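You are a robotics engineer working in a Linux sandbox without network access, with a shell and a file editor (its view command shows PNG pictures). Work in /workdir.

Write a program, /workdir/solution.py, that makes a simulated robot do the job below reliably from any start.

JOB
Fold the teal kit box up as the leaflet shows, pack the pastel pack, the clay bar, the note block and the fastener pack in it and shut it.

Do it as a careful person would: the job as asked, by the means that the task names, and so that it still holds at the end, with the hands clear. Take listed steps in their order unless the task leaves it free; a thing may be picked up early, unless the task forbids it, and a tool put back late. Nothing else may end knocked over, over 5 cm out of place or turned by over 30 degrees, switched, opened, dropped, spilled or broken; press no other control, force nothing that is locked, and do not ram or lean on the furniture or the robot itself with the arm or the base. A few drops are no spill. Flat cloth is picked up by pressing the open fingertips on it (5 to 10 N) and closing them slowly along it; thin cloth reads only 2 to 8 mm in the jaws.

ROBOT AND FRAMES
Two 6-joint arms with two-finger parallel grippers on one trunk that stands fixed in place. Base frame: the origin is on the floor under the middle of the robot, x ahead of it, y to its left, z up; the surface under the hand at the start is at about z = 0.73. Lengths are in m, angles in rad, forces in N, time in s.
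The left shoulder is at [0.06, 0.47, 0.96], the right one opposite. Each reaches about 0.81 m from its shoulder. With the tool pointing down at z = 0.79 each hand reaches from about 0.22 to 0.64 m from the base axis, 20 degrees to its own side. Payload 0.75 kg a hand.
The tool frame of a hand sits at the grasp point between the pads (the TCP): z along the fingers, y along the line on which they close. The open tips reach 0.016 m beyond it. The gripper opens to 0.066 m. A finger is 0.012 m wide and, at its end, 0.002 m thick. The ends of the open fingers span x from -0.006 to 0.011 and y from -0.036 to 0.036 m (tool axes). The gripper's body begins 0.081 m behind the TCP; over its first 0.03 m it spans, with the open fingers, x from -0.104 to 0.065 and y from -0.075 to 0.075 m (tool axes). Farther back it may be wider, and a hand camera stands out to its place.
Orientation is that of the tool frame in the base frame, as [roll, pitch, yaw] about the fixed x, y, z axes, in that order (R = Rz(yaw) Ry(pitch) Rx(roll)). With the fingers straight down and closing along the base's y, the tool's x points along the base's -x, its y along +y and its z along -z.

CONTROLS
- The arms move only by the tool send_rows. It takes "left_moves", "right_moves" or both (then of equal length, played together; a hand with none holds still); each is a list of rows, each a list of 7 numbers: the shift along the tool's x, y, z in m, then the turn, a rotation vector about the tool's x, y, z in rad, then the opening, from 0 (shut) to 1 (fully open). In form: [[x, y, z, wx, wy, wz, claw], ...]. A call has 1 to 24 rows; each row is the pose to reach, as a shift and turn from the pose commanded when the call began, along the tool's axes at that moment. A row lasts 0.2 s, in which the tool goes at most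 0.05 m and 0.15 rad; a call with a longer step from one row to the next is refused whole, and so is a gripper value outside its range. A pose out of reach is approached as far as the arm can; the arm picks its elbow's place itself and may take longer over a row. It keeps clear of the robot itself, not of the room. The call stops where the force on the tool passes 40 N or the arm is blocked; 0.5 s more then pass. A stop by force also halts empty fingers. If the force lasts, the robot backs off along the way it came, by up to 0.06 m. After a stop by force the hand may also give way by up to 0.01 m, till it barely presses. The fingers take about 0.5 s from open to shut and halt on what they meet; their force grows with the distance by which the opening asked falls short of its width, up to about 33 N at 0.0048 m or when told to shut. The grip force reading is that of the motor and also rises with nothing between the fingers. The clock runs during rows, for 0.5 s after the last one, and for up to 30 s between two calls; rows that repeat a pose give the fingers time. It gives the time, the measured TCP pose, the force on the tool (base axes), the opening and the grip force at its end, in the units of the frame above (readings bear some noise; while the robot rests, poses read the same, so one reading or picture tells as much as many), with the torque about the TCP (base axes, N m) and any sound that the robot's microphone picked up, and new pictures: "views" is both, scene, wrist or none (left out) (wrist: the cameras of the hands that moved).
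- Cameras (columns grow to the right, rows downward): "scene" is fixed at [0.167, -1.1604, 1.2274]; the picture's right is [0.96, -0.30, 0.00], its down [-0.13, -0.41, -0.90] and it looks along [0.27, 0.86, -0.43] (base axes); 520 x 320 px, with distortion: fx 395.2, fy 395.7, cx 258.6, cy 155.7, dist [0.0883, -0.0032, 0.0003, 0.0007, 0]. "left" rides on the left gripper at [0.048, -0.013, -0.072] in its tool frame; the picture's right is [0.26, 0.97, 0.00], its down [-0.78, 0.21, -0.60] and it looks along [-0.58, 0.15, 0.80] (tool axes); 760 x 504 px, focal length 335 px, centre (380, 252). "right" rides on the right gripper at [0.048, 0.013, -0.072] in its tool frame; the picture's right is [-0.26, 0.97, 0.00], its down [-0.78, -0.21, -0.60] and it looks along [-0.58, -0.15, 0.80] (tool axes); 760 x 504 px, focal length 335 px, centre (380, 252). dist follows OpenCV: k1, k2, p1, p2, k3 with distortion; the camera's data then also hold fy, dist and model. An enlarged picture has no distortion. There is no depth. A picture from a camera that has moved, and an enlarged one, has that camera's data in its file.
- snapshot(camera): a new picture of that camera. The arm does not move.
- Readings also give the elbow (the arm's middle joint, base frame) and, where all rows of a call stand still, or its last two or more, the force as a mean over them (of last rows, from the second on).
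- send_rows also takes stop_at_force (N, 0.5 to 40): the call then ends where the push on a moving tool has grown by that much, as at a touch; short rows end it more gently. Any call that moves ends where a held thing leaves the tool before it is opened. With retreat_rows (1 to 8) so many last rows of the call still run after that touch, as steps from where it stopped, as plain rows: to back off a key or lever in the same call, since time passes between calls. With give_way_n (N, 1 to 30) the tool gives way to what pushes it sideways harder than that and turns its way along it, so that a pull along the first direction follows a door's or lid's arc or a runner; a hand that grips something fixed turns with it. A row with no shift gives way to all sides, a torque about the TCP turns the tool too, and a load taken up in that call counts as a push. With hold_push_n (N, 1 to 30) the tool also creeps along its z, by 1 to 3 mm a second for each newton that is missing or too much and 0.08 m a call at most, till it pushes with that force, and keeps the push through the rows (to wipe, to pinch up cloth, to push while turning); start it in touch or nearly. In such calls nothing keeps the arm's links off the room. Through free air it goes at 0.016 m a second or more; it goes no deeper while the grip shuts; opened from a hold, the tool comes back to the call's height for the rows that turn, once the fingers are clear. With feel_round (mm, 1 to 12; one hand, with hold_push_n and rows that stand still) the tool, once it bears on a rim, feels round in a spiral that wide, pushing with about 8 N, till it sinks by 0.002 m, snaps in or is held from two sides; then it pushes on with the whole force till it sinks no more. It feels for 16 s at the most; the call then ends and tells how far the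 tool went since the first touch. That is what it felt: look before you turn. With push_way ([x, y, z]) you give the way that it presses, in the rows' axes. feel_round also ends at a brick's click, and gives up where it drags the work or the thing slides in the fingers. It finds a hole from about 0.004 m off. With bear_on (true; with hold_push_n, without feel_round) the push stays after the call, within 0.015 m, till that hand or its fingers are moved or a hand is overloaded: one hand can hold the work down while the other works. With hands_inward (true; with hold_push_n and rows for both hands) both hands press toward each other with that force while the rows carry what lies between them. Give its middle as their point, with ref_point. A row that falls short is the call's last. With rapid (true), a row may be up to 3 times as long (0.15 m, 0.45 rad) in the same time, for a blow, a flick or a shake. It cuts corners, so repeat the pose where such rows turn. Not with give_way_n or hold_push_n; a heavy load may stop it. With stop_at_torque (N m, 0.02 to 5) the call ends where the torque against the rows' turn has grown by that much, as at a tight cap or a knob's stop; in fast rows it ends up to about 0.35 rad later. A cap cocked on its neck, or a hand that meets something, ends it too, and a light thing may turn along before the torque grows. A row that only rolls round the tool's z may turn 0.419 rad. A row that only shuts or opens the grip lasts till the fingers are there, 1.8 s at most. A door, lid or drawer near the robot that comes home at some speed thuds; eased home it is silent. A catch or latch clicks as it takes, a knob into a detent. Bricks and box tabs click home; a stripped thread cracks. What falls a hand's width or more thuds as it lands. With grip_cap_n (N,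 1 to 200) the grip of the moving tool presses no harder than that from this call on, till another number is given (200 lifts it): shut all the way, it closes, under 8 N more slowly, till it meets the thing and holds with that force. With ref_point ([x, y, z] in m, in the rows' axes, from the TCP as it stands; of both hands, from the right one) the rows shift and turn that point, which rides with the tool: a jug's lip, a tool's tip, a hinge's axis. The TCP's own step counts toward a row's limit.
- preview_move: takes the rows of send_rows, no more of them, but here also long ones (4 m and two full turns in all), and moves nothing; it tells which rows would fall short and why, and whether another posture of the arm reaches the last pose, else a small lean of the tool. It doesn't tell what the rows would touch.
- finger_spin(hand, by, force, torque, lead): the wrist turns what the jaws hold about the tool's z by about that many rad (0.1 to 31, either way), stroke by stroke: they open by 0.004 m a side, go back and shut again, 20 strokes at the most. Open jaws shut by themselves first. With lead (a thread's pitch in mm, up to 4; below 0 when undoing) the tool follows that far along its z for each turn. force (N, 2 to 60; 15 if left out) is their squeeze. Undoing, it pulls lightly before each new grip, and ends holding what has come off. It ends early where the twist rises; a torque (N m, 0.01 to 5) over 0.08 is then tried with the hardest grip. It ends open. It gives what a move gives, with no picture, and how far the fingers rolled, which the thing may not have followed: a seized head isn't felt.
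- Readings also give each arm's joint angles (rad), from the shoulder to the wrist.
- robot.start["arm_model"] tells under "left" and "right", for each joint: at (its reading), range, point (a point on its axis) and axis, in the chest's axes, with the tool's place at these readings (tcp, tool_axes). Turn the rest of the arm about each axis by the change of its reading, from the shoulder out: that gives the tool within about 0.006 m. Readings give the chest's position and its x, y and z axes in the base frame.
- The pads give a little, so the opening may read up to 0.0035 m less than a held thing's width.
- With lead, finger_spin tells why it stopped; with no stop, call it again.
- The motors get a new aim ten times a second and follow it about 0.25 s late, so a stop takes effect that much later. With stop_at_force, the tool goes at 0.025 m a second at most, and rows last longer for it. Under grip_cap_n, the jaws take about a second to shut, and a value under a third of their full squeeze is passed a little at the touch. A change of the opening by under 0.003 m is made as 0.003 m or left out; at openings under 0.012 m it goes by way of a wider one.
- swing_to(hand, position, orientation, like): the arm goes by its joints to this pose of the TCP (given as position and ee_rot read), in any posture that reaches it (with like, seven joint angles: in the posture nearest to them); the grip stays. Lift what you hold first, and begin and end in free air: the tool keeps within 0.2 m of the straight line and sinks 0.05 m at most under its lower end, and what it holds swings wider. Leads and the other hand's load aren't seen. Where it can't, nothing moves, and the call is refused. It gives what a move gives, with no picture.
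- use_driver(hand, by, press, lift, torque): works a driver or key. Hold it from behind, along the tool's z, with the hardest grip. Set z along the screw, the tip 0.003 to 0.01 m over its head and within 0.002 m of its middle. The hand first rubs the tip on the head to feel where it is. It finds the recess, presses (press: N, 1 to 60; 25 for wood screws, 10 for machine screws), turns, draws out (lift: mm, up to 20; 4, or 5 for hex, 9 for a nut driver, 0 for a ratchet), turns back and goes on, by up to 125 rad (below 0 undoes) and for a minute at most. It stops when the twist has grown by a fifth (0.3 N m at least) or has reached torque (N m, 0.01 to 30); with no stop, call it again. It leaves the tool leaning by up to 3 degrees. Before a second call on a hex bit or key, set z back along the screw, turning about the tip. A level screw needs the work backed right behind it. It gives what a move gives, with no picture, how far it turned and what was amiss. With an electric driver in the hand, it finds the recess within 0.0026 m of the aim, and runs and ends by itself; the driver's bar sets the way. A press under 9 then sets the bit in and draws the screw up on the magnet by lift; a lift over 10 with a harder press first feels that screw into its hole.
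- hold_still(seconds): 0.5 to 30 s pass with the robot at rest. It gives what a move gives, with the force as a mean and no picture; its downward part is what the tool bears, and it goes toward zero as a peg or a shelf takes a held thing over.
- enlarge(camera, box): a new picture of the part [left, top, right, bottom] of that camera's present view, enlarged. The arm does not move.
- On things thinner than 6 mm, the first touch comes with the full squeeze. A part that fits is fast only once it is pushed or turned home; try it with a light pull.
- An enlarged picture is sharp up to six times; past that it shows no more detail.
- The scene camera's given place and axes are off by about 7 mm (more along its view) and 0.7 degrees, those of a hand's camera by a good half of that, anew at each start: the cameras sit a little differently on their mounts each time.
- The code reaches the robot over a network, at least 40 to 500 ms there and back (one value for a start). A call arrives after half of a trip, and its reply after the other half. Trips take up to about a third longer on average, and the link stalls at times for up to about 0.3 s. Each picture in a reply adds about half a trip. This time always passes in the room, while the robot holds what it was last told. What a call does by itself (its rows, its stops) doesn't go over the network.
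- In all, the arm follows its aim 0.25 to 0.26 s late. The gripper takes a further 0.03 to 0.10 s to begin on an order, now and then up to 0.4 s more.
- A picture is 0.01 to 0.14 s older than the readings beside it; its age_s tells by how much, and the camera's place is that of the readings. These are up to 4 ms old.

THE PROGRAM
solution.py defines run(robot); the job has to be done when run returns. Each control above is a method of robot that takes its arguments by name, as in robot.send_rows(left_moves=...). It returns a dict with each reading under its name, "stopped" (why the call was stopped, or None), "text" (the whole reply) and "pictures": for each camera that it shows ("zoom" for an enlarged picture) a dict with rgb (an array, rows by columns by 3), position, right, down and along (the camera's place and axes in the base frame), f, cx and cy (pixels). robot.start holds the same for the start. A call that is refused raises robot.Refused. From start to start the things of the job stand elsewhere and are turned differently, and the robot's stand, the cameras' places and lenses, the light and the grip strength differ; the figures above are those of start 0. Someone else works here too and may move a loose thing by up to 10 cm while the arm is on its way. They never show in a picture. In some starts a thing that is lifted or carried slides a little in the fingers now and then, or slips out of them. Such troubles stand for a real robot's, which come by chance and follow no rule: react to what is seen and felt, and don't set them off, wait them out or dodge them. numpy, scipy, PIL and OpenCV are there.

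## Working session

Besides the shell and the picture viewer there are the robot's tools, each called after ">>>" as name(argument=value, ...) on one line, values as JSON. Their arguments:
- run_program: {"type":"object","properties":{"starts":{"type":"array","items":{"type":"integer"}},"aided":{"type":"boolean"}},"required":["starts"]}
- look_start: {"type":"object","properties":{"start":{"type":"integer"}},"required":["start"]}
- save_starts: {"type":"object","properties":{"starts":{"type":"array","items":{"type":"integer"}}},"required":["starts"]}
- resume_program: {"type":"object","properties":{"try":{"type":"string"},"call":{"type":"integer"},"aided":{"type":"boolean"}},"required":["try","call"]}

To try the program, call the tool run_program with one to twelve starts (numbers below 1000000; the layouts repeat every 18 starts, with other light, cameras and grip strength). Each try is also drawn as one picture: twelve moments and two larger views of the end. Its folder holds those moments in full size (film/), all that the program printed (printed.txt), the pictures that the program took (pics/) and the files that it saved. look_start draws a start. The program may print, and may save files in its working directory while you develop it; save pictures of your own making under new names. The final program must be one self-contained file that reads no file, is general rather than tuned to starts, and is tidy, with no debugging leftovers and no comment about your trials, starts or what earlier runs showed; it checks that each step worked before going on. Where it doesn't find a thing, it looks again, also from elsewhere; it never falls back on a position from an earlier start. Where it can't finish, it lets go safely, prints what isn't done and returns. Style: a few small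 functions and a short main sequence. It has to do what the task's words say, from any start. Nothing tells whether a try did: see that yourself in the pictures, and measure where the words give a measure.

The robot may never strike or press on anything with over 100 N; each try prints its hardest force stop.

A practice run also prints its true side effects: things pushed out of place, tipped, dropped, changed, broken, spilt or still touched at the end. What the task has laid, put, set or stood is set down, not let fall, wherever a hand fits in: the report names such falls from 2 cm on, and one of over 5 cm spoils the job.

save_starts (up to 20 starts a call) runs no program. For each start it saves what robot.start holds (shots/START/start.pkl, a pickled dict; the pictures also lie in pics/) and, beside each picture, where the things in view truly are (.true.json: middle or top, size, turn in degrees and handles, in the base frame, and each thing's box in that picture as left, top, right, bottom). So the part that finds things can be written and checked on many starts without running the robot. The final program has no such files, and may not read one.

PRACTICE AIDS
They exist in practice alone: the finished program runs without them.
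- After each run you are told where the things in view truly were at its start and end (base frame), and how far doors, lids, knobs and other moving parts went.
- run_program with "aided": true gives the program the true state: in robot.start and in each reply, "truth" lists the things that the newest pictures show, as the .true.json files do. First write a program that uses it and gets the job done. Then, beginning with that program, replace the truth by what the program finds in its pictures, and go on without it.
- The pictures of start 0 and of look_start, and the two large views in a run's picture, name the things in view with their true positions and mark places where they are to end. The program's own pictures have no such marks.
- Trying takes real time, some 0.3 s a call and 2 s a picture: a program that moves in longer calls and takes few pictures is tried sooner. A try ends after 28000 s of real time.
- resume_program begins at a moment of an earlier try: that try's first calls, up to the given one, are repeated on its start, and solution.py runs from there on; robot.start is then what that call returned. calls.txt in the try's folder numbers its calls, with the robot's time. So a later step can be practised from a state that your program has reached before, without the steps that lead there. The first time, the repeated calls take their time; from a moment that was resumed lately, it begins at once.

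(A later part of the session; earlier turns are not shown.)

```bash
cd /workdir && sed -n 860,1240p solution.py
```

```text
# ---------------------------------------------------------------- handling card

def by_finger(box, point, toward, lean, gap, push=(0, 0, 0), tilt=0):
    """The pose in which the finger on the side `toward` has its tip at the point; the jaws open along that heading."""
    R = Rx(tilt) @ axes(toward, lean, toward + 90 * np.sign(sin(-135 - toward)))
    y = R[:, 1] * np.sign(R[:, 1] @ heading(toward))
    return box.pose(vec(*point) - y * gap / 2, R, gap, push)


def on_panel(box, name, point, fingers, camera, gap):
    """The pose that straddles a panel; the point and the directions of fingers and camera are those on the flat blank."""
    R, t = box.frames()[name]
    z = unit((*fingers, 0))
    y = unit(np.cross(z, (*camera, 0)))
    return Pose(t + R @ vec(*point, 0), R @ np.array([np.cross(y, z), y, z]).T, gap)


def tipped(box, pose, u, angle):
    """The pose after the box has been tipped backward (forward if negative) about its crease at u."""
    R, crease = box.R @ Ry(angle) @ box.R.T, box.origin + box.R @ vec(u, 0, CARD / 2)
    return pose._replace(p=crease + R @ (pose.p - crease), R=R @ pose.R)


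def chord(box, name, point, crease, toward):
    """Length and slope of the line from a crease on the table to a point of the blank."""
    d = box.point(name, *point) - vec(*crease, CARD / 2)
    return np.hypot(d @ heading(toward), d[2]), np.degrees(np.arctan2(d[2], d @ heading(toward)))


def touch(hands, arm, pose):
    """Comes down on the card and bears on it with the pose's push."""
    hands.swing(arm, raised(pose, 110))
    hands.line(arm, raised(pose, 55))
    check_unmoved(hands)
    hands.line(arm, raised(pose, 8))
    hands.line(arm, pose, speed=3)


def hold_down(hands, arm, box, hold, change=(0, 0, 0, 12, 0, 0)):
    """Pins the card to the table with the shut fingers. `hold` is u, v, their axes and the force; reach may change it."""
    touch(hands, arm, arm.first_reached([box.pose((u, v, CARD + 1), axes(*lean), 1.5, (0, 0, -force))
                                         for u, v, *lean, force in np.linspace(hold, np.add(hold, change), 13)]))


def let_go(hands, arm):
    pose = arm.pose
    hands.line(arm, raised(pose, 6), speed=3)
    hands.line(arm, raised(backed(pose, 50), 70))


def pinch(hands, arm, pose, *then, force=FULL_GRIP):
    """Comes down over the card with the jaws as open as in the pose, goes on through `then`, and shuts them on it."""
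    hands.swing(arm, backed(pose, 85))
    hands.line(arm, backed(pose, 40))
    hands.settle(arm)
    check_unmoved(hands)
    hands.line(arm, pose, *then, speed=10)
    hands.stay(arm, 0, 3 if force == FULL_GRIP else 7, grip_cap_n=force)
    if not 0.8 < arm.width < 14:
        raise Failed("the card is not in the jaws")


def hold_front(hands, arm, box):
    """Holds the box by its locked front wall, leaning aside to leave the room over it to the other hand."""
    pinch(hands, arm, box.pose((-63, 40 * arm.side, 31), axes(90 * arm.side, 42 if arm.side > 0 else 20, -90), 26), force=14)
    hands.line(arm, arm.pose._replace(push=vec(0, 0, -8)))


def release(hands, arm, gap):
    hands.play({arm: [(arm.goal, gap, np.zeros(3))] * 2}, grip_cap_n=FULL_GRIP)
    hands.line(arm, backed(arm.pose, 80))


def take_a_set(hands):
    """Waits while a crease that is held bent loses some of its spring."""
    hands.robot.hold_still(seconds=12)


def withdraw(hands):
    """Lets go of whatever the hands hold and takes them clear, whatever they were doing."""
    for arm in (hands.right, hands.left):
        if arm.pose.p[2] < TABLE + 200:
            with suppress(Failed, hands.robot.Refused):
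                hands.play({arm: [(arm.goal, min(OPEN, arm.width + 12), np.zeros(3))] * 3}, grip_cap_n=FULL_GRIP)
            with suppress(Failed, hands.robot.Refused):
                hands.line(arm, backed(arm.pose, 60), raised(backed(arm.pose, 60), 60), speed=10)


class Arc:
    """The arc on which a panel turns up from the table: where its crease is, which way it lies, how far it reaches."""

    def __init__(self, box, crease, toward, reach, moment, tilt=0):
        self.box, self.crease, self.toward, self.reach = box, vec(*crease, CARD / 2), toward, reach
        self.lift, self.tilt = moment / reach, tilt

    def along(self, angle):
        return heading(self.toward) * cos(angle) + (0, 0, sin(angle))

    def pose(self, angle, depth, lean, gap, push=(0, 0, 0), clear=0):
        """The outer finger against the panel's edge, with its tip `depth` beyond it, or `clear` farther out."""
        edge = self.crease + self.reach * self.along(angle) - CARD / 2 * self.along(angle + 90)
        tip = edge - depth * self.along(max(angle, 85 - lean)) + clear * heading(self.toward)
        return by_finger(self.box, tip, self.toward, lean, gap, push, self.tilt)

    def turn_up(self, hands, arm, rest, angle, leans, gap):
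        """Presses a fingertip on the edge and lifts it by friction until the tip is under it and turns it on."""
        first = min(15, self.reach * sin(rest))

        def pose(a, clear=0):
            depth = np.interp(a, (rest + 25, rest + 55), (first, 15 if first > 2 else first))
            press = (3 + 2.3 * self.lift) * np.interp(a, (25, 75), (1 - first / 30, 0 if first > 2 else 1))
            lift = self.lift * np.interp(a, (rest, rest + 14, 60, 90), (0, 1, 1, 1.4))
            push = lift * self.along(a + 90) - press * self.along(a)
            lean = np.interp(a, (rest + 20, angle), leans)
            return arm.first_reached([self.pose(a, depth, lean + more, gap, push * (not clear), clear) for more in range(20)])

        start, down = pose(rest, 5 + first / 4), vec(0, 0, -7 if rest == 0 else -3 * (first < 15))
        hands.swing(arm, arm.first_reached([backed(start, distance) for distance in (70, 55, 40)]))
        hands.line(arm, backed(start, 7))
        hands.settle(arm)
        hands.line(arm, start._replace(push=down), speed=2)
        hands.line(arm, pose(rest)._replace(push=pose(rest).push + down), speed=1.5)
        angles = np.linspace(rest + np.degrees(8 / self.reach), angle, int((angle - rest) / 11) + 1)
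        hands.line(arm, *map(pose, angles), speed=16)
        return pose


# ---------------------------------------------------------------- moving the box

# Where the box is worked on: its x, the y that it need not pass, its turn, and the room that it needs to its left.
Station = namedtuple("Station", "x y yaw room")


def free_y(box, room, obstacles):
    """The greatest y at which the box has that much room to its left; a back ear that stands out may brush things."""
    rim = box.folded({("back ear", 1): 0}).place(RIM[:, 0].astype(int), np.c_[RIM[:, 1:3], np.zeros(len(RIM))])
    d = obstacles[:, None] - rim[(rim[:, 2] < box.z + 40) & (rim[:, 1] > box.y + 50)]
    return box.y + d[..., 1][np.abs(d[..., 0]) < 8].min(initial=np.inf) - room


def lies_flat(box):
    return box.fold(("side", -1)) < 70


def slide(hands, box, goal):
    """Slides the box to the goal: under the fingertips while it lies flat, then by its right side, at last by its front."""
    way = [goal.moved(*((goal.x, box.y) if goal.y > box.y else (box.x, goal.y)), goal.yaw), goal]
    if lies_flat(box):
        def press(b, drag=np.zeros(3)):
            return b.pose((50, -10, CARD), axes(0, 0, -90), OPEN)._replace(push=drag + (0, 0, -8))

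        touch(hands, hands.right, press(box))
        for before, after in zip([box] + way, way):
            step = after.origin - before.origin
            drag = 4.5 * step / max(np.linalg.norm(step), 4)
            hands.line(hands.right, press(before, drag), press(after, drag), speed=10)
        hands.stay(hands.right)
        let_go(hands, hands.right)
    else:
        def grip(b, gap=0):
            if box.fold("back") > 8:
                return b.pose((-63, -10, 26), axes(0, 0, -90), gap)
            return on_panel(b, ("side", -1), (0, -104), (0, 1), (-1, 0), gap)

        pinch(hands, hands.right, grip(box, 26))
        hands.line(hands.right, *map(grip, way), speed=12)
        release(hands, hands.right, 22)


def bring(hands, box, station):
    """Moves the box to the station unless it is there or its lid is over. The flat blank is placed roughly, unturned."""
    if box.fold("back") + box.fold("lid") > 110:
        return box
    for more in (0, 0, 4, 8, 12):
        yaw, slack = (box.yaw, 22) if lies_flat(box) else (station.yaw, 9)
        y = min(station.y, free_y(box.moved(station.x + 4, box.y, yaw), station.room, clutter(hands, box)))
        if -5 < box.x - station.x < 5 + slack and -slack - 2 * more < box.y - y < 5 + more and abs(box.yaw - yaw) < 5 + more / 2:
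            return box
        goal = box.moved(station.x + 4, y - 1, yaw)
        slide(hands, box, goal)
        box = observe(hands, goal, {})
    raise Failed("the box does not go where there is room to work on it")


# ---------------------------------------------------------------- sides and ears

def fold_side(hands, box, s):
    """Prises the left (s = 1) or the right (s = -1) side off the table or, if it stands off, folds it past square."""
    pusher, holder = (hands.left, hands.right)[::s]
    hold_down(hands, holder, box, (10, 0, -65, 25, 115, 18) if s > 0 else (10, 35, 100, 40, 190, 18))
    arc, rest = Arc(box, (-15, 81.5 * s), 90 * s, 43.1, 200), box.fold(("side", s))
    if rest < 4:
        back = [arc.turn_up(hands, pusher, 0, 42, (9, 9), 56)(38, 16)]
        folds = {("side", s): 18}
    else:
        pose = arc.turn_up(hands, pusher, rest, 147, (14, 37), 36)
        hands.settle(pusher, 2)
        take_a_set(hands)
        back = [pose(a, 1) for a in (125, 110, 95, 80)] + [pose(70, 8)]
        folds = {("side", s): 88, ("front ear", s): -18, ("back ear", s): -18}
    hands.line(pusher, *back, raised(back[-1], 70), speed=12)
    let_go(hands, holder)
    return box.folded(folds)


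def twist_ear(hands, box, end, s):
    """Twists a front (end = -1) or back (end = 1) ear well past square while the left hand holds the box."""
    def grip(angle, gap=0):
        return on_panel(box.folded({name: angle}), name, (end * 102, s * 106), (0.17 * end, -s), (end * s, 0), gap)

    name = ("front ear" if end < 0 else "back ear", s)
    if end < 0:
        hold_down(hands, hands.left, box, (138, 92, 115, 28, -150, 10))
    else:
        hold_front(hands, hands.left, box)
    angles = max(box.fold(name), -18) + np.arange(0, 36, 3)
    rest = next((angle for angle in angles if hands.right.reaches(grip(angle - 3))), angles[0])
    pinch(hands, hands.right, grip(box.fold(name), 26)._replace(R=grip(rest).R))
    hands.line(hands.right, *map(grip, np.linspace(rest, 149, 12)))
    take_a_set(hands)
    hands.line(hands.right, *map(grip, np.linspace(149, 90, 6)))
    release(hands, hands.right, 22)
    release(hands, hands.left, 18 * (end > 0))
    return box.folded({name: 88})


def push_ear(hands, box):
    """Pushes the left back ear well past square with the shut fingers, as two hands have no room to twist it."""
    def against(angle, lean, clear):
        R, inward = axes(108, lean, -90), heading(-angle - 90)
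        flank = np.array([(x * (4.9 + 0.3 * d), y * (3 + 0.425 * d), 20 - d) for d in (0, 20) for x in (1, -1) for y in (1, -1)])
        standoff = (flank @ R.T @ inward).max() + CARD / 2 + clear
        tip = vec(63.2, 81.5, 38) + 36 * heading(-angle) - standoff * inward + 20 * R[:, 2]
        return box.pose(tip, R, 1.5, 1.6 * inward * (angle > 0 and not clear))

    def pose(angle, clear=0):
        return hands.left.first_reached([against(angle, lean, clear) for lean in range(26, 37)])

    rest = box.fold(("back ear", 1))
    hold_front(hands, hands.right, box)
    hands.swing(hands.left, raised(pose(rest, 9), 70))
    hands.line(hands.left, pose(rest, 9))
    hands.line(hands.left, *map(pose, np.linspace(rest, 149, 12)), speed=8)
    hands.settle(hands.left, 1.5)
    if hands.left.miss > 8:
        raise Failed("the ear does not give way")
    take_a_set(hands)
    hands.line(hands.left, pose(130, 1), pose(110, 1), pose(90, 1), pose(75, 3), backed(pose(75, 3), 70), speed=12)
    release(hands, hands.right, 26)
    return box.folded({("back ear", 1): 88})


# ---------------------------------------------------------------- the front wall

def crease_front(hands, box):
    """Pins the front wall and tips the box's body up over it, so that the wall stands off the table afterwards."""
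    hold_down(hands, hands.left, box, (-82, -15, 130, 33, 175, 16))
    grip = on_panel(box, ("side", -1), (35, -104), (-0.36, 1), (-1, 0), 24)
    pinch(hands, hands.right, grip)
    arc = [tipped(box, grip._replace(gap=0), -66.5, -a) for a in np.linspace(0, 54, 7)]
    hands.line(hands.right, *arc, speed=12)
    take_a_set(hands)
    hands.line(hands.right, *arc[:3:-1], speed=12)
    let_go(hands, hands.left)
    hands.line(hands.right, *arc[3::-1], speed=12)
    release(hands, hands.right, grip.gap)
    return box.folded({"front": 30})


def on_inner_wall(box, folds, radius, lean, gap, push=(0, 0, 0), clear=0):
    """The far fingertip on the inner wall's outer face, `radius` from its crease; folds: front, top and inner."""
    point = box.folded(dict(zip(("front", "top", "inner"), folds))).point("inner", -116.3 - radius, -42, -CARD / 2 - clear)
    return by_finger(box, point, 0, -lean, gap, push, 16)


def hold_floor(hands, box):
    """The left hand pins the floor, clear of the left side, of the front wall's panels and of the right hand."""
    hold_down(hands, hands.left, box, (42, 20, 111, 26, 225, 21), change=(-16, -12, -10, 9, 0, -9))


def raise_front(hands, box):
    """Bends the front wall upright and lets it back, so that a fingertip can get behind it."""
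    hold_floor(hands, box)
    reach, rest = chord(box, "inner", (-157, 0), (-66.5, 0), 180)
    pose = Arc(box, (-66.5, -42), 180, reach, 260, tilt=16).turn_up(hands, hands.right, rest, 96, (2, 15), OPEN)
    take_a_set(hands)
    back = [pose(85, 1), pose(70, 1), pose(55, 1), pose(48, 6)]
    hands.line(hands.right, *back, raised(back[-1], 50), speed=12)
    let_go(hands, hands.left)
    return box.folded({"front": 52, "top": 4})


def astride(box, top, inner, radius, lean, push=(0, 0, 0)):
    """The far fingertip on the inner wall, with the near finger just behind the upright front wall."""
    far = box.local(on_inner_wall(box, (90, top, inner), radius, 0, 0).p)
    return on_inner_wall(box, (90, top, inner), radius, lean, (far[0] + 68) / cos(lean) + 3, push)


def roll_over(hands, box):
    """Pushes the front wall upright by the inner wall and rolls that over the ears, all with one fingertip."""
    arm, rest = hands.right, [box.fold(name) for name in ("front", "top", "inner")]
    start = on_inner_wall(box, rest, 33, 14, 2, clear=20)
    hands.swing(arm, raised(start, 50))
    hands.line(arm, start)
    hands.settle(arm)
    hands.line(arm, on_inner_wall(box, rest, 33, 14, 2, clear=6), speed=5)
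    hands.insist(arm, on_inner_wall(box, np.maximum((70, 3, 3), rest), 34, 18, 20, (2, 0, 0), 2), speed=6)
    for folds, gap, push in (((89, 10, 10), 50, (3, 0, -1)), ((89, 30, 13), 60, (3, 0, -4)), ((88, 50, 13), 60, (1, 0, -6)),
                             ((86, 68, 13), 60, (0, 0, -7)), ((86, 85, 13), 60, (-1, 0, -7)), ((88, 96, 17), 60, (-2, 0, -7))):
        hands.insist(arm, on_inner_wall(box, np.maximum(folds, rest), 34, 18, gap, push), speed=6)
    hands.insist(arm, *[astride(box, 96, inner, radius, lean, (0, 0, -9))
                        for inner, radius, lean in ((30, 37, 12), (44, 41, 5), (56, 43, -3))], speed=5)


def roll_again(hands, box):
    """For a wall that is curled over already: the near finger raises it and the far one comes down on it."""
    Arc(box, (-66.5, -42), 180, 45, 200, tilt=16).turn_up(hands, hands.right, box.fold("front"), 84, (8, 22), OPEN)
    for top, inner, lean, push in ((40, 42, 28, (3, 0, 0)), (57, 60, 22, (3, 0, -3)),
                                   (68, 72, 13, (2, 0, -6)), (78, 82, 2, (1, 0, -7))):
        hands.insist(hands.right, astride(box, top, inner, 28, lean, push), speed=5)


def round_front(box, height, gap, force=0):
    """The jaws on both faces of the doubled front wall."""
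    return box.pose((-62, -42, height), Rx(16) @ axes(0, 3, -90), gap, (0, 0, -force))


def over_front(hands, box):
    """Brings the shut left fingers just over the front wall's top; gives the pose in which they touch it."""
    top = box.pose((-60, 25, 51), axes(90, 35, 90), 1.5)
    hands.swing(hands.left, raised(backed(top, 30), 30))
    hands.line(hands.left, raised(top, 6))
    hands.settle(hands.left)
    return top


def drive_home(hands, box):
    """The left hand bears on the wall's top while the right one strokes the inner wall down, till the tabs click."""
    left, right, top = hands.left, hands.right, over_front(hands, box)
    for _ in range(3):
        hands.line(left, top._replace(push=vec(0, 0, -14)), speed=3)
        hands.stay(right, 15, 3, grip_cap_n=FULL_GRIP)
        hands.line(right, round_front(box, 20, 15), speed=4)
        hands.stay(right, 0, 7, grip_cap_n=12)
        hands.insist(left, top._replace(push=vec(0, 0, -26)), speed=3)
        hands.insist(right, round_front(box, 17, 0, 8), round_front(box, 13, 0, 16), round_front(box, 7, 0, 20), speed=2)
        hands.line(right, round_front(box, 7, 0), speed=2)
        if hands.clicks:
            break
    hands.stay(right, 30 if hands.clicks else OPEN, 3, grip_cap_n=FULL_GRIP)
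    hands.line(left, raised(top, 4), raised(backed(top, 30), 30))
    hands.line(right, backed(right.pose, 80))


def lock_front(hands, box):
    """Brings the inner wall down, squeezes it against the front wall and presses its tabs into the floor's slots."""
    if box.fold("front") > 75 and box.fold("inner") > 70:
        pinch(hands, hands.right, round_front(box, 8, 40))
    else:
        hold_floor(hands, box)
        (roll_over if box.fold("top") + box.fold("inner") < 45 else roll_again)(hands, box)
        hands.insist(hands.right, round_front(box, 7, 0), speed=3)
        hands.stay(hands.right, 0, 4)
        if not 6 < hands.right.width < 16:
            raise Failed("the inner wall has not come down")
        let_go(hands, hands.left)
    drive_home(hands, box)
    return box.folded(dict(zip(("front", "top", "inner"), (89, 88, 92) if hands.clicks else (52, 40, 68))))


def press_front(hands, box):
    """Presses the front wall's top level again, as holding the box by that wall lifts it a little."""
    top = over_front(hands, box)
    check_unmoved(hands)
    for force in (10, 18, 26):
        hands.line(hands.left, top._replace(push=vec(0, 0, -force)), speed=3)
        hands.stay(hands.left)
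    hands.line(hands.left, raised(top, 4), raised(backed(top, 30), 30))
    return box
```

```bash
cd /workdir && sed -n 1240,1586p solution.py
```

```text
    return box


# ---------------------------------------------------------------- back wall, wings and flap

def crease_back(hands, box):
    """Tips the box's body backward by its front wall, so that the back wall and the lid stand off the table afterwards."""
    grip = box.pose((-63, -42, 26), axes(0, 0, -90), 32)
    pinch(hands, hands.right, grip)
    arc = [tipped(box, grip._replace(gap=0, push=vec(0, 0, -2)), 66.5, a) for a in np.linspace(0, 54, 7)]
    hands.line(hands.right, *arc, speed=12)
    take_a_set(hands)
    hands.line(hands.right, *arc[::-1], speed=12)
    release(hands, hands.right, grip.gap)
    return box.folded({"back": 22})


def wing_grip(box, s, back, lid, angle, gap=0):
    """The grip on a wing's far corner. The hand tilts outward as the wing turns, to keep the inner finger off the lid."""
    tilt = np.interp(angle, (40, 135), (0, 40))
    return on_panel(box.folded({"back": back, "lid": lid, ("wing", s): angle}), ("wing", s), (203, 103 * s),
                    (-cos(tilt), -s * sin(tilt)), (0, s), gap)


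def raise_back(hands, box):
    """Folds the back wall up by the right wing, and bends the lid's crease so far that the lid stays up."""
    arm = hands.right
    hold_down(hands, hands.left, box, (-15, 12, 100, 32, 90, 20))
    reach, rest = chord(box, ("wing", -1), (218.7, -95), (66.5, 0), 0)
    Arc(box, (66.5, -95), 0, reach, 200).turn_up(hands, arm, rest, 100, (8, 4), 40)
    hands.line(arm, wing_grip(box, -1, 91, 6, 0, 12), speed=6)
    hands.stay(arm, 0, 4)
    take_a_set(hands)
    hands.line(arm, *[wing_grip(box, -1, back, lid, 0) for back, lid in ((88, 20), (70, 42), (50, 62), (55, 34))], speed=8)
    release(hands, arm, 30)
    let_go(hands, hands.left)
    return box.folded({"back": 47, "lid": 26})


def fold_wing(hands, box, s):
    """Pulls the lid upright by a wing and twists the wing well past square."""
    def grip(angle, gap=0):
        f = np.interp(angle, (30, 110), (0, 1))
        return wing_grip(box, s, 58 - 6 * f, 36 - 10 * f, angle, gap)

    arm, rest = hands.right, box.fold(("wing", s))
    hold_front(hands, hands.left, box)
    corner = wing_grip(box, s, box.fold("back"), box.fold("lid"), rest).p
    pinch(hands, arm, Pose(corner, Rx(12 * (s > 0)) @ grip(rest).R, 40), grip(rest, 10))
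    hands.line(arm, *map(grip, np.linspace(rest, 167, 13)))
    take_a_set(hands)
    hands.line(arm, *map(grip, np.linspace(167, 100, 6)))
    release(hands, arm, 20)
    release(hands, hands.left, 18)
    return box.folded({("wing", s): 92})


def fold_flap(hands, box):
    """Twists the flap past square while the lid goes back, out of the way of the goods."""
    def grip(back, lid, flap, gap=0):
        return on_panel(box.folded({"back": back, "lid": lid, "flap": flap}), "flap", (247, -10), (-1, 0), (0, -1), gap)

    arm, rest = hands.right, box.fold("flap")
    hold_front(hands, hands.left, box)
    upright = grip(58, 36, rest, 10)
    pinch(hands, arm, Pose(grip(box.fold("back"), box.fold("lid"), rest).p, upright.R, 44), upright)
    hands.line(arm, *[grip(58 - 50 * f, 36 - 36 * f, rest + f * (130 - rest)) for f in np.linspace(0, 1, 13)])
    hands.line(arm, grip(8, 0, 118), grip(8, 0, 105))
    release(hands, arm, 24)
    release(hands, hands.left, 18)
    return box.folded({"back": 11, "lid": 20, "flap": 66})


# ---------------------------------------------------------------- shutting

def on_lid(box, back, lid, along, lean, gap=OPEN, push=(0, 0, 0)):
    """The far fingertip on the lid's outer face, `along` from its hinge."""
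    point = box.folded({"back": back, "lid": lid}).point("lid", 109.6 + along, -15, -CARD / 2)
    return by_finger(box, point, 0, lean, gap, push, 10)


def on_flap(box, lid, flap, lean, gap, push):
    """The near fingertip on the flap's outer face."""
    point = box.folded({"back": 89, "lid": lid, "flap": flap}).point("flap", 252.3, -15, -CARD / 2)
    return by_finger(box, point, 180, -lean, gap, push, 10)


def lower_lid(hands, box):
    """Brings the lid over until the flap hangs above the front wall, and keeps it there under one fingertip."""
    arm = hands.right
    reach, rest = chord(box, "lid", (232.3, 0), (66.5, 0), 0)
    if rest < 95:
        hold_front(hands, hands.left, box)
        Arc(box, (66.5, -15), 0, reach - 2, 200, tilt=20).turn_up(hands, arm, rest, max(85, rest + 22), (2, 2), OPEN)
        way = [on_lid(box, 75, 32, 104, 5), on_lid(box, 85, 40, 108, 5, push=(-1, 0, -1)),
               on_lid(box, 90, 49, 106, 5, push=(-1, 0, -1))]
        hands.line(arm, *way, speed=8)
        if arm.miss > 6:
            hands.line(arm, *way[1::-1], on_lid(box, 45, 20, 104, 5), speed=8)
            raise Failed("a wing does not go in between the sides")
        release(hands, hands.left, 14)
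    else:
        touch(hands, arm, on_lid(box, box.fold("back"), box.fold("lid"), 104, 5))
    hands.line(arm, on_lid(box, 89, 58, 106, 3, push=(0, 0, -1)), speed=5)


def tuck_flap(hands, box):
    """Tucks the flap in behind the front wall, with the left hand as a stop behind the box."""
    behind = hands.left.first_reached([box.pose((94, v, 33), axes(90, 40, -90), 1.5) for v in (25, 35, 45, 55)])
    stop = shifted(behind, box.R @ vec(-12, 0, 0))
    over = shifted(raised(backed(stop, 50), 50), box.R @ vec(15, 0, 0))
    hands.line(hands.left, raised(hands.left.pose, 30))
    hands.swing(hands.left, over)
    hands.line(hands.left, shifted(stop, box.R @ vec(8, 0, 0)))
    hands.settle(hands.left)
    hands.line(hands.left, stop, speed=3)
    poses = [on_flap(box, lid, flap, lean, gap, (force, 0, -1)) for lid, flap, lean, gap, force in
             ((58, 66, 0, 34, 0), (63, 88, -5, 40, 1), (69, 108, -9, 44, 3), (75, 110, -10, 48, 3), (79, 105, -10, 52, 2))]
    poses += [on_lid(box, 90, lid, 72, lean, gap, (0, 0, -4)) for lid, lean, gap in ((80, -3, 62), (83, 4, OPEN), (85, 8, OPEN))]
    for pose in poses:
        hands.play({hands.left: [(hands.left.goal, 1.5, pose.push * (-1, -1, 0))],
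                    hands.right: hands.straight(hands.right, [pose], 5)})
    hands.line(hands.left, behind, over)


def shut(hands, box):
    """Shuts the lid and presses it level; a lid that is nearly shut is only pressed, and a little lower."""
    if box.fold("back") + box.fold("lid") < 168:
        lower_lid(hands, box)
        tuck_flap(hands, box)
        hands.line(hands.right, on_lid(box, 90, 88, 72, 8, push=(0, 0, -4)), speed=2)
    else:
        touch(hands, hands.right, on_lid(box, 90, 90, 100, 12, push=(0, 0, -4)))
    take_a_set(hands)
    let_go(hands, hands.right)
    return box.folded({"back": 87, "lid": 93, "flap": 86})


# ---------------------------------------------------------------- packing

GRIP_HEIGHT, GRIP_FORCE, CARRY_HEIGHT = 7, 5, 62

# The hand that takes a good, its axes in the good's frame, and whether that frame is turned end for end.
Grasp = namedtuple("Grasp", "arm R flip")


def slot_of(box, good):
    x, y, z = box.origin + box.R @ vec(*good.slot, CARD)
    return Place(x, y, box.yaw, z)


def holding(grasp, good, place, gap, height=0):
    return place.pose((0, good.grip, GRIP_HEIGHT + height), grasp.R, gap)


def aligned(place, slot, flip):
    """The good's place, with the turn taken that is nearest to the slot's, or the other one."""
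    off = (place.yaw - slot.yaw + 90) % 180 - 90
    return Place(place.x, place.y, slot.yaw + off - 180 * flip * np.sign(off), place.z)


def can_carry(grasp, good, place, slot):
    """Whether the hand gets all the way from the place to the slot, and a little beyond both."""
    place = aligned(place, slot, grasp.flip)
    way = np.linspace((place.x, place.y, place.yaw, place.z), (slot.x, slot.y, slot.yaw, slot.z), 25)
    way = np.vstack([way, way[[0, -1]] - (0, 8 * grasp.arm.side, 0, 0)])
    return all(grasp.arm.reaches(holding(grasp, good, Place(*at), 0, height)) for at in way for height in (0, CARRY_HEIGHT))


def choose_grasp(hands, good, place, slot):
    """The grasp with the least lean that brings the good to its slot; the left hand is preferred."""
    leans = sorted([(lean, hands.left) for lean in range(16, 46, 2)] + [(lean, hands.right) for lean in range(12, 30, 2)],
                   key=lambda option: option[0] - 6 * option[1].side)
    for flip in (0, 1):
        for lean, arm in leans:
            for camera in (-90, 90):
                grasp = Grasp(arm, axes(90 * arm.side, lean, camera * arm.side), flip)
                if can_carry(grasp, good, place, slot):
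                    return grasp
    raise Failed(f"the {good.name} is out of reach")


def look_closely(hands, box, good, grasp, place):
    """Makes sure from just above it that the good is still there; gives its place."""
    over = holding(grasp, good, place, OPEN, 60)
    hands.swing(grasp.arm, raised(over, 50))
    for aside in (0, -55, 55):
        hands.line(grasp.arm, shifted(over, place.R @ vec(aside, 0, abs(aside) / 2)))
        hands.settle(grasp.arm)
        seen = spot(View(hands, grasp.arm), good, box)
        if seen and np.linalg.norm(seen.origin - place.origin) < 15:
            return aligned(seen, place, 0)
    raise Failed(f"the {good.name} has been moved")


def pick(hands, box, good, grasp, place):
    """Takes the good gently; in the box there is less room for the jaws."""
    arm, gap = grasp.arm, min(OPEN, good.size[0] + (8 if (np.abs(box.local(place.origin)) < 80).all() else 20))
    hands.line(arm, *[holding(grasp, good, place, gap, height) for height in (50, 22)], speed=10)
    seen = spot(View(hands, arm), good, box)
    if seen and np.linalg.norm((seen.origin - place.origin)[:2]) > 10:
        raise Failed(f"the {good.name} has been moved")
    hands.line(arm, holding(grasp, good, place, gap), speed=10)
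    hands.settle(arm, 2)
    hands.stay(arm, 0, 8, grip_cap_n=GRIP_FORCE)
    if not holds(arm, good):
        raise Failed(f"the {good.name} is not in the jaws")


def holds(arm, good):
    return abs(arm.width + 1 - good.size[0]) < 6


def carry(hands, box, arm, grip):
    """Brings the good over the pose, just high enough to clear the box's walls."""
    hands.line(arm, *[raised(pose, box.z + CARRY_HEIGHT - pose.p[2]) for pose in (arm.pose, grip)], speed=13)
    hands.settle(arm)


def set_down(hands, arm, grip):
    hands.line(arm, raised(grip, 25), speed=10)
    hands.line(arm, raised(grip, -1), speed=4)
    hands.stay(arm, arm.width + 5, 4, grip_cap_n=FULL_GRIP)
    hands.line(arm, raised(arm.pose, 20), speed=5)
    hands.line(arm, raised(arm.pose, 70))


def put(hands, box, good, grasp):
    """Carries the good to its slot, allows for how it sits in the jaws, and sets it down."""
    arm, slot = grasp.arm, slot_of(box, good)
    grip = holding(grasp, good, slot, 0)
    carry(hands, box, arm, grip)
    if not holds(arm, good):
        raise Failed(f"the {good.name} has slipped out")
    check_unmoved(hands)
    tip = arm.tip(arm.q)[0]
    held = spot(View(hands, arm), good, box, tip[2] - GRIP_HEIGHT)
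    if held and abs(aligned(held, slot, 0).yaw - slot.yaw) < 25:
        off = slot.local(held.origin + arm.pose.p - tip)[1]
        grip = arm.first_reached([shifted(grip, box.R @ vec(0, -f * np.clip(off, -15, 15), 0)) for f in (1, 0.75, 0.5, 0)])
    set_down(hands, arm, grip)


def pack(hands, box, good):
    """Brings a good into its slot, or else back to where it lay."""
    slot, place = slot_of(box, good), find_good(hands, good, box, (380, box.y + 200))
    grasp = choose_grasp(hands, good, place, slot)
    park(hands, hands.right if grasp.arm is hands.left else hands.left)
    place = look_closely(hands, box, good, grasp, aligned(place, slot, grasp.flip))
    pick(hands, box, good, grasp, place)
    try:
        put(hands, box, good, grasp)
    except Failed:
        if grasp.arm.gap == 0 and holds(grasp.arm, good):
            carry(hands, box, grasp.arm, holding(grasp, good, place, 0))
            set_down(hands, grasp.arm, holding(grasp, good, place, 0))
        raise
    return box


def is_packed(hands, box, good):
    """Whether the good lies in its slot, clear of where the lid's wings and flap come down."""
    place = find_good(hands, good, box, box.origin)
    corners = box.local(place.origin + vec((1, 1, 0), (1, -1, 0), (-1, 1, 0), (-1, -1, 0)) * good.size / 2 @ place.R.T)
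    return (np.linalg.norm(place.origin - slot_of(box, good).origin) < 16
            and np.abs(corners[:, 1]).max() < 76 and corners[:, 0].min() > -50)


# ---------------------------------------------------------------- the job

# What is to be done, where and how; the creases that it may turn (name: range); and how to tell that it is done.
Step = namedtuple("Step", "words station action loose is_done")
SIDES = {1: Station(310, -125, 0, 17), -1: Station(310, -125, 0, 6)}
EARS, FRONT, BACK = Station(375, -102, 0, 7), Station(375, -104, 4.5, 6), Station(329, -100, 0, 9)
HANDED = {1: "left", -1: "right"}
LID = {"back": (0, 90), "lid": (-12, 96)}


def folded_to(*least):
    return lambda hands, box: all(box.fold(name) > angle for name, angle in least)


def ear_step(name, station, action):
    return Step(f"turn in the {HANDED[name[1]]} {name[0]}", station, action, {name: (-42, 96)}, folded_to((name, 76)))


STEPS = [
    *[Step(f"fold up the {HANDED[s]} side", SIDES[s], partial(fold_side, s=s),
           {("side", s): (0, 100), ("front ear", s): (-42, 0), ("back ear", s): (-42, 0)}, folded_to((("side", s), 76)))
      for s in (-1, 1)],
    *[ear_step(("front ear", s), EARS, partial(twist_ear, end=-1, s=s)) for s in (1, -1)],
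    Step("crease the front wall", EARS, crease_front, {"front": (0, 90)}, folded_to(("front", 15))),
    Step("raise the front wall", FRONT, raise_front, {"front": (0, 90)}, folded_to(("front", 40))),
    Step("lock the front wall", FRONT, lock_front, {"front": (0, 90), "top": (0, 96), "inner": (0, 102)},
         lambda hands, box: hands.clicks > 0 and box.fold("front") > 80),
    ear_step(("back ear", 1), BACK, push_ear),
    ear_step(("back ear", -1), BACK, partial(twist_ear, end=1, s=-1)),
    Step("crease the back wall", BACK, crease_back, {"back": (0, 60), "lid": (-10, 20)}, folded_to(("back", 10))),
    Step("raise the back wall", BACK, raise_back, LID, folded_to(("back", 35), ("lid", 10))),
    *[Step(f"fold the {HANDED[s]} wing", BACK, partial(fold_wing, s=s), {**LID, ("wing", s): (0, 110)},
           folded_to((("wing", s), 82))) for s in (-1, 1)],
    Step("fold the flap", BACK, fold_flap, {**LID, "flap": (0, 100)}, folded_to(("flap", 50))),
    Step("press the front wall home", BACK, press_front, {}, folded_to(("front", 80))),
    *[Step(f"pack the {good.name}", BACK, partial(pack, good=good), {}, partial(is_packed, good=good)) for good in GOODS],
    Step("shut the lid", BACK, shut, LID, lambda hands, box: box.fold("back") + box.fold("lid") > 175),
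]


def carry_out(hands, box, step):
    """Works at a step, and looks, until it is done; gives the box as it is then."""
    reason = "it does not stay so"
    for _ in range(7):
        try:
            box = bring(hands, box, step.station)
            park(hands, hands.right)
            box = step.action(hands, box)
        except (Failed, hands.robot.Refused) as error:
            reason = str(error)
            withdraw(hands)
        box = observe(hands, box, step.loose)
        if step.is_done(hands, box):
            return box
    raise Failed(reason)


def begin(hands):
    """Finds the blank and calibrates on it; a blank that was moved meanwhile calls for another go."""
    hands.realign()
    for tries_left in (2, 1, 0):
        try:
            return observe(hands, survey(hands), {})
        except Failed:
            if not tries_left:
                raise


def run(robot):
    hands, todo = Hands(robot), list(STEPS)
    try:
        box = begin(hands)
        while todo:
            box = carry_out(hands, box, todo[0])
            todo.pop(0)
        park(hands, hands.right)
    except (Failed, robot.Refused) as error:
        withdraw(hands)
        print(f"Stopped: {error}. Not done: {'; '.join(step.words for step in todo)}.")
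```

```bash
cd /workdir && cat runs/081_start110/printed.txt | head -20; wc -l runs/081_start1*/calls.txt; sed -n 815,850p runs/081_start110/calls.txt; ls runs/081_start110/pics | wc -l; ls runs/081_start110/pics | sed -n 1,10p
```

```text
   960 runs/081_start108/calls.txt
  1024 runs/081_start109/calls.txt
  1073 runs/081_start110/calls.txt
   860 runs/081_start111/calls.txt
   915 runs/081_start112/calls.txt
   895 runs/081_start113/calls.txt
  1012 runs/081_start117/calls.txt
   918 runs/081_start118/calls.txt
   861 runs/081_start119/calls.txt
   919 runs/081_start121/calls.txt
   937 runs/081_start123/calls.txt
   891 runs/081_start125/calls.txt
 11265 total
815 1606.2 s send_rows
816 1607.4 s send_rows
817 1607.7 s snapshot
818 1611.3 s send_rows
819 1612.5 s send_rows
820 1612.7 s snapshot
821 1614.0 s snapshot
822 1614.4 s snapshot
823 1618.0 s send_rows
824 1621.8 s send_rows
825 1623.1 s send_rows
826 1624.3 s send_rows
827 1625.5 s send_rows
828 1626.8 s send_rows
829 1627.1 s snapshot
830 1628.4 s send_rows
831 1629.5 s send_rows
832 1630.5 s send_rows
833 1631.7 s send_rows
834 1632.7 s send_rows
835 1633.8 s swing_to
836 1634.8 s swing_to
837 1636.3 s send_rows
838 1639.5 s send_rows
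839 1640.6 s swing_to
840 1641.5 s swing_to
841 1645.0 s send_rows
842 1647.6 s send_rows
843 1648.7 s send_rows
844 1649.0 s snapshot
845 1652.5 s send_rows
846 1653.7 s send_rows
847 1653.9 s snapshot
848 1654.9 s snapshot
849 1655.3 s snapshot
850 1658.9 s send_rows
406
000_left.json
000_left.png
000_right.json
000_right.png
000_scene.json
000_scene.png
007_right.json
007_right.png
011_right.json
011_right.png
```

>>> run_program(starts=[114,115,116,120,122,124,2000,2003,2006,2009,2012,2015], aided=false)

```text
start 114: the program ran to its end; ended at 1557 s after 898 calls; force stops 0; side effects: none; picture: runs/082_start114/film.png
truly, at the start (base frame, m): teal kit box middle [0.308, -0.13, 0.731], turned -83.0 degrees; pastel pack middle [0.387, 0.17, 0.747], turned -95.0 degrees; teal kit box inside top [0.309, -0.129, 0.733], turned -83.0 degrees; clay bar middle [0.298, 0.179, 0.748], turned -95.0 degrees; note block middle [0.378, 0.068, 0.747], turned -95.0 degrees; fastener pack middle [0.288, 0.076, 0.748], turned -95.0 degrees; school goods board middle [0.339, 0.13, 0.734], turned -95.0 degrees; teal kit box back wall middle [0.395, -0.119, 0.731], turned to -0.0 degrees (shut 90.0, open 0.0); teal kit box left side middle [0.296, -0.027, 0.731], turned to 0.0 degrees (shut 90.0, open 0.0); teal kit box left back ear middle [0.383, -0.017, 0.731], turned to 0.0 degrees (shut 90.0, open 0.0); teal kit box front wall middle [0.22, -0.14, 0.731], turned to -0.0 degrees (shut 90.0, open 0.0); teal kit box right side middle [0.319, -0.232, 0.731], turned to 0.0 degrees (shut 90.0, open 0.0); teal kit box right back ear middle [0.406, -0.222, 0.731], turned to 0.0 degrees (shut 90.0, open 0.0); teal kit box lid middle [0.478, -0.11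, 0.731], turned to -0.0 degrees (shut 90.0, open 0.0); teal kit box left front ear middle [0.206, -0.038, 0.731], turned to -0.0 degrees (shut 90.0, open 0.0); teal kit box right front ear middle [0.23, -0.242, 0.731], turned to -0.0 degrees (shut 90.0, open 0.0)
truly, at the end (base frame, m): teal kit box middle [0.326, -0.105, 0.731], turned -93.0 degrees; pastel pack middle [0.355, -0.081, 0.741], turned -93.0 degrees; teal kit box inside top [0.327, -0.105, 0.733], turned -93.0 degrees; clay bar middle [0.304, -0.073, 0.742], turned -93.0 degrees; note block middle [0.354, -0.151, 0.741], turned -92.0 degrees; fastener pack middle [0.302, -0.147, 0.742], turned -93.0 degrees; teal kit box right side middle [0.321, -0.186, 0.753], turned to 91.6 degrees (shut 90.0, open 0.0); teal kit box right lid wing middle [0.327, -0.182, 0.756], turned to 91.4 degrees (shut 90.0, open 0.0); school goods board middle [0.339, 0.13, 0.734], turned -95.0 degrees; teal kit box right back ear middle [0.386, -0.165, 0.752], turned to 89.4 degrees (shut 90.0, open 0.0); kit box leaflet middle [0.561, -0.512, 0.863], turned -99.0 degrees; teal kit box lid middle [0.333, -0.105, 0.772], turned to 95.1 degrees (shut 90.0, open 0.0); teal kit box wall top middle [0.262, -0.102, 0.774], turned to 91.2 degrees (shut 90.0, open 0.0); teal kit box inner wall middle [0.266, -0.102, 0.753], turned to 87.8 degrees (shut 90.0, open 0.0); teal kit box lid flap middle [0.271, -0.102, 0.752], turned to 84.4 degrees (shut 90.0, open 0.0); teal kit box front wall middle [0.259, -0.102, 0.753], turned to 89.3 degrees (shut 90.0, open 0.0)
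truly, parts that move: teal kit box back wall turns from 90 (shut) to 0 (open) degrees: -0 at the start, -4.9 to 90.6 on the way, 87.2 at the end; teal kit box left side turns from 90 (shut) to 0 (open) degrees: 0 at the start, 0 to 154.1 on the way, 90.2 at the end; teal kit box left back ear turns from 90 (shut) to 0 (open) degrees: 0 at the start, -57.4 to 156.2 on the way, 89.4 at the end; teal kit box front wall turns from 90 (shut) to 0 (open) degrees: -0 at the start, -0.1 to 90.7 on the way, 89.3 at the end; teal kit box right side turns from 90 (shut) to 0 (open) degrees: 0 at the start, 0 to 151.4 on the way, 91.6 at the end; teal kit box right back ear turns from 90 (shut) to 0 (open) degrees: 0 at the start, -48.2 to 149.2 on the way, 89.4 at the end; teal kit box lid turns from 90 (shut) to 0 (open) degrees: -0 at the start, -0.4 to 95.1 on the way, 95.1 at the end; teal kit box left front ear turns from 90 (shut) to 0 (open) degrees: -0 at the start, -57.4 to 148.4 on the way, 89.5 at the end

start 115: the program ran to its end; ended at 1590 s after 886 calls; force stops 0; side effects: none; picture: runs/082_start115/film.png
truly, at the start (base frame, m): teal kit box middle [0.335, -0.153, 0.731], turned -84.0 degrees; pastel pack middle [0.423, 0.202, 0.747], turned -82.0 degrees; teal kit box inside top [0.337, -0.152, 0.733], turned -84.0 degrees; clay bar middle [0.333, 0.19, 0.748], turned -82.0 degrees; note block middle [0.436, 0.1, 0.747], turned -82.0 degrees; fastener pack middle [0.347, 0.088, 0.748], turned -82.0 degrees; teal kit box back wall middle [0.423, -0.143, 0.731], turned to -0.0 degrees (shut 90.0, open 0.0); teal kit box left back ear middle [0.412, -0.041, 0.731], turned to 0.0 degrees (shut 90.0, open 0.0); teal kit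 box left side middle [0.325, -0.05, 0.731], turned to 0.0 degrees (shut 90.0, open 0.0); teal kit box lid middle [0.506, -0.135, 0.731], turned to -0.0 degrees (shut 90.0, open 0.0); school goods board middle [0.384, 0.151, 0.734], turned -82.0 degrees; teal kit box left lid wing middle [0.499, -0.042, 0.731], turned to 0.0 degrees (shut 90.0, open 0.0); teal kit box right back ear middle [0.433, -0.246, 0.731], turned to 0.0 degrees (shut 90.0, open 0.0); teal kit box right side middle [0.346, -0.255, 0.731], turned to 0.0 degrees (shut 90.0, open 0.0); teal kit box front wall middle [0.248, -0.162, 0.731], turned to -0.0 degrees (shut 90.0, open 0.0); teal kit box right lid wing middle [0.518, -0.227, 0.731], turned to 0.0 degrees (shut 90.0, open 0.0)
truly, at the end (base frame, m): teal kit box middle [0.318, -0.106, 0.731], turned -94.0 degrees; pastel pack middle [0.349, -0.081, 0.741], turned -94.0 degrees; teal kit box inside top [0.32, -0.106, 0.733], turned -94.0 degrees; clay bar middle [0.297, -0.075, 0.742], turned -94.0 degrees; note block middle [0.342, -0.152, 0.741], turned -94.0 degrees; fastener pack middle [0.294, -0.146, 0.742], turned -94.0 degrees; school goods board middle [0.384, 0.151, 0.734], turned -82.0 degrees; teal kit box right side middle [0.313, -0.187, 0.753], turned to 91.6 degrees (shut 90.0, open 0.0); teal kit box right lid wing middle [0.318, -0.183, 0.756], turned to 91.6 degrees (shut 90.0, open 0.0); teal kit box right back ear middle [0.378, -0.166, 0.752], turned to 89.4 degrees (shut 90.0, open 0.0); teal kit box lid middle [0.325, -0.106, 0.772], turned to 95.2 degrees (shut 90.0, open 0.0); teal kit box wall top middle [0.255, -0.102, 0.775], turned to 88.7 degrees (shut 90.0, open 0.0); teal kit box inner wall middle [0.258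, -0.102, 0.753], turned to 90.4 degrees (shut 90.0, open 0.0); teal kit box lid flap middle [0.263, -0.102, 0.752], turned to 84.4 degrees (shut 90.0, open 0.0); teal kit box front wall middle [0.251, -0.101, 0.753], turned to 89.3 degrees (shut 90.0, open 0.0); teal kit box back wall middle [0.386, -0.11, 0.753], turned to 87.2 degrees (shut 90.0, open 0.0)
truly, parts that move: teal kit box back wall turns from 90 (shut) to 0 (open) degrees: -0 at the start, -2 to 90.6 on the way, 87.2 at the end; teal kit box left back ear turns from 90 (shut) to 0 (open) degrees: 0 at the start, -33 to 154.9 on the way, 89.4 at the end; teal kit box left side turns from 90 (shut) to 0 (open) degrees: 0 at the start, 0 to 147.9 on the way, 90.8 at the end; teal kit box lid turns from 90 (shut) to 0 (open) degrees: -0 at the start, -0.1 to 95.2 on the way, 95.2 at the end; teal kit box left lid wing turns from 90 (shut) to 0 (open) degrees: 0 at the start, -0.1 to 154.4 on the way, 91.3 at the end; teal kit box right back ear turns from 90 (shut) to 0 (open) degrees: 0 at the start, -56 to 149.1 on the way, 89.4 at the end; teal kit box right side turns from 90 (shut) to 0 (open) degrees: 0 at the start, 0 to 153.6 on the way, 91.6 at the end; teal kit box front wall turns from 90 (shut) to 0 (open) degrees: -0 at the start, -0.1 to 90.7 on the way, 89.3 at the end

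start 116: the program ran to its end; ended at 1582 s after 852 calls; force stops 0; side effects: none; picture: runs/082_start116/film.png
truly, at the start (base frame, m): teal kit box middle [0.321, -0.14, 0.731], turned -86.0 degrees; pastel pack middle [0.421, 0.206, 0.747], turned -84.0 degrees; teal kit box inside top [0.323, -0.14, 0.733], turned -86.0 degrees; clay bar middle [0.332, 0.197, 0.748], turned -84.0 degrees; note block middle [0.432, 0.104, 0.747], turned -84.0 degrees; fastener pack middle [0.342, 0.094, 0.748], turned -84.0 degrees; school goods board middle [0.381, 0.157, 0.734], turned -84.0 degrees; teal kit box left side middle [0.313, -0.037, 0.731], turned to 0.0 degrees (shut 90.0, open 0.0); teal kit box left front ear middle [0.223, -0.044, 0.731], turned to -0.0 degrees (shut 90.0, open 0.0); teal kit box front wall middle [0.233, -0.147, 0.731], turned to -0.0 degrees (shut 90.0, open 0.0); teal kit box wall top middle [0.208, -0.149, 0.731], turned to -0.0 degrees (shut 90.0, open 0.0); teal kit box inner wall middle [0.184, -0.15, 0.731], turned to -0.0 degrees (shut 90.0, open 0.0); teal kit box left back ear middle [0.401, -0.031, 0.731], turned to 0.0 degrees (shut 90.0, open 0.0); teal kit box back wall middle [0.409, -0.134, 0.731], turned to -0.0 degrees (shut 90.0, open 0.0); teal kit box left lid wing middle [0.488, -0.035, 0.731], turned to 0.0 degrees (shut 90.0, open 0.0); teal kit box right side middle [0.329, -0.243, 0.731], turned to 0.0 degrees (shut 90.0, open 0.0)
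truly, at the end (base frame, m): teal kit box middle [0.329, -0.103, 0.731], turned -94.0 degrees; pastel pack middle [0.362, -0.08, 0.741], turned -94.0 degrees; teal kit box inside top [0.33, -0.103, 0.733], turned -94.0 degrees; clay bar middle [0.309, -0.072, 0.742], turned -93.0 degrees; note block middle [0.355, -0.15, 0.741], turned -94.0 degrees; fastener pack middle [0.305, -0.144, 0.742], turned -94.0 degrees; school goods board middle [0.381, 0.157, 0.734], turned -84.0 degrees; teal kit box right side middle [0.323, -0.183, 0.753], turned to 91.5 degrees (shut 90.0, open 0.0); teal kit box right lid wing middle [0.328, -0.179, 0.756], turned to 91.7 degrees (shut 90.0, open 0.0); kit box leaflet middle [0.526, -0.526, 0.863], turned -85.0 degrees; teal kit box right back ear middle [0.388, -0.164, 0.752], turned to 89.4 degrees (shut 90.0, open 0.0); teal kit box lid middle [0.336, -0.103, 0.772], turned to 95.0 degrees (shut 90.0, open 0.0); teal kit box wall top middle [0.265, -0.098, 0.774], turned to 91.4 degrees (shut 90.0, open 0.0); teal kit box inner wall middle [0.269, -0.099, 0.753], turned to 87.7 degrees (shut 90.0, open 0.0); teal kit box lid flap middle [0.273, -0.099, 0.752], turned to 84.5 degrees (shut 90.0, open 0.0); teal kit box front wall middle [0.262, -0.098, 0.753], turned to 89.3 degrees (shut 90.0, open 0.0)
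truly, parts that move: teal kit box left side turns from 90 (shut) to 0 (open) degrees: 0 at the start, 0 to 149.5 on the way, 90.3 at the end; teal kit box left front ear turns from 90 (shut) to 0 (open) degrees: -0 at the start, -40.1 to 148.9 on the way, 89.5 at the end; teal kit box front wall turns from 90 (shut) to 0 (open) degrees: -0 at the start, -0.5 to 90.7 on the way, 89.3 at the end; teal kit box wall top turns from 90 (shut) to 0 (open) degrees: -0 at the start, -0 to 97.9 on the way, 91.4 at the end; teal kit box inner wall turns from 90 (shut) to 0 (open) degrees: -0 at the start, -0 to 110.7 on the way, 87.7 at the end; teal kit box left back ear turns from 90 (shut) to 0 (open) degrees: 0 at the start, -40 to 155.2 on the way, 89.4 at the end; teal kit box back wall turns from 90 (shut) to 0 (open) degrees: -0 at the start, -2.7 to 90.6 on the way, 87.2 at the end; teal kit box left lid wing turns from 90 (shut) to 0 (open) degrees: 0 at the start, -0.4 to 154.2 on the way, 89.9 at the end

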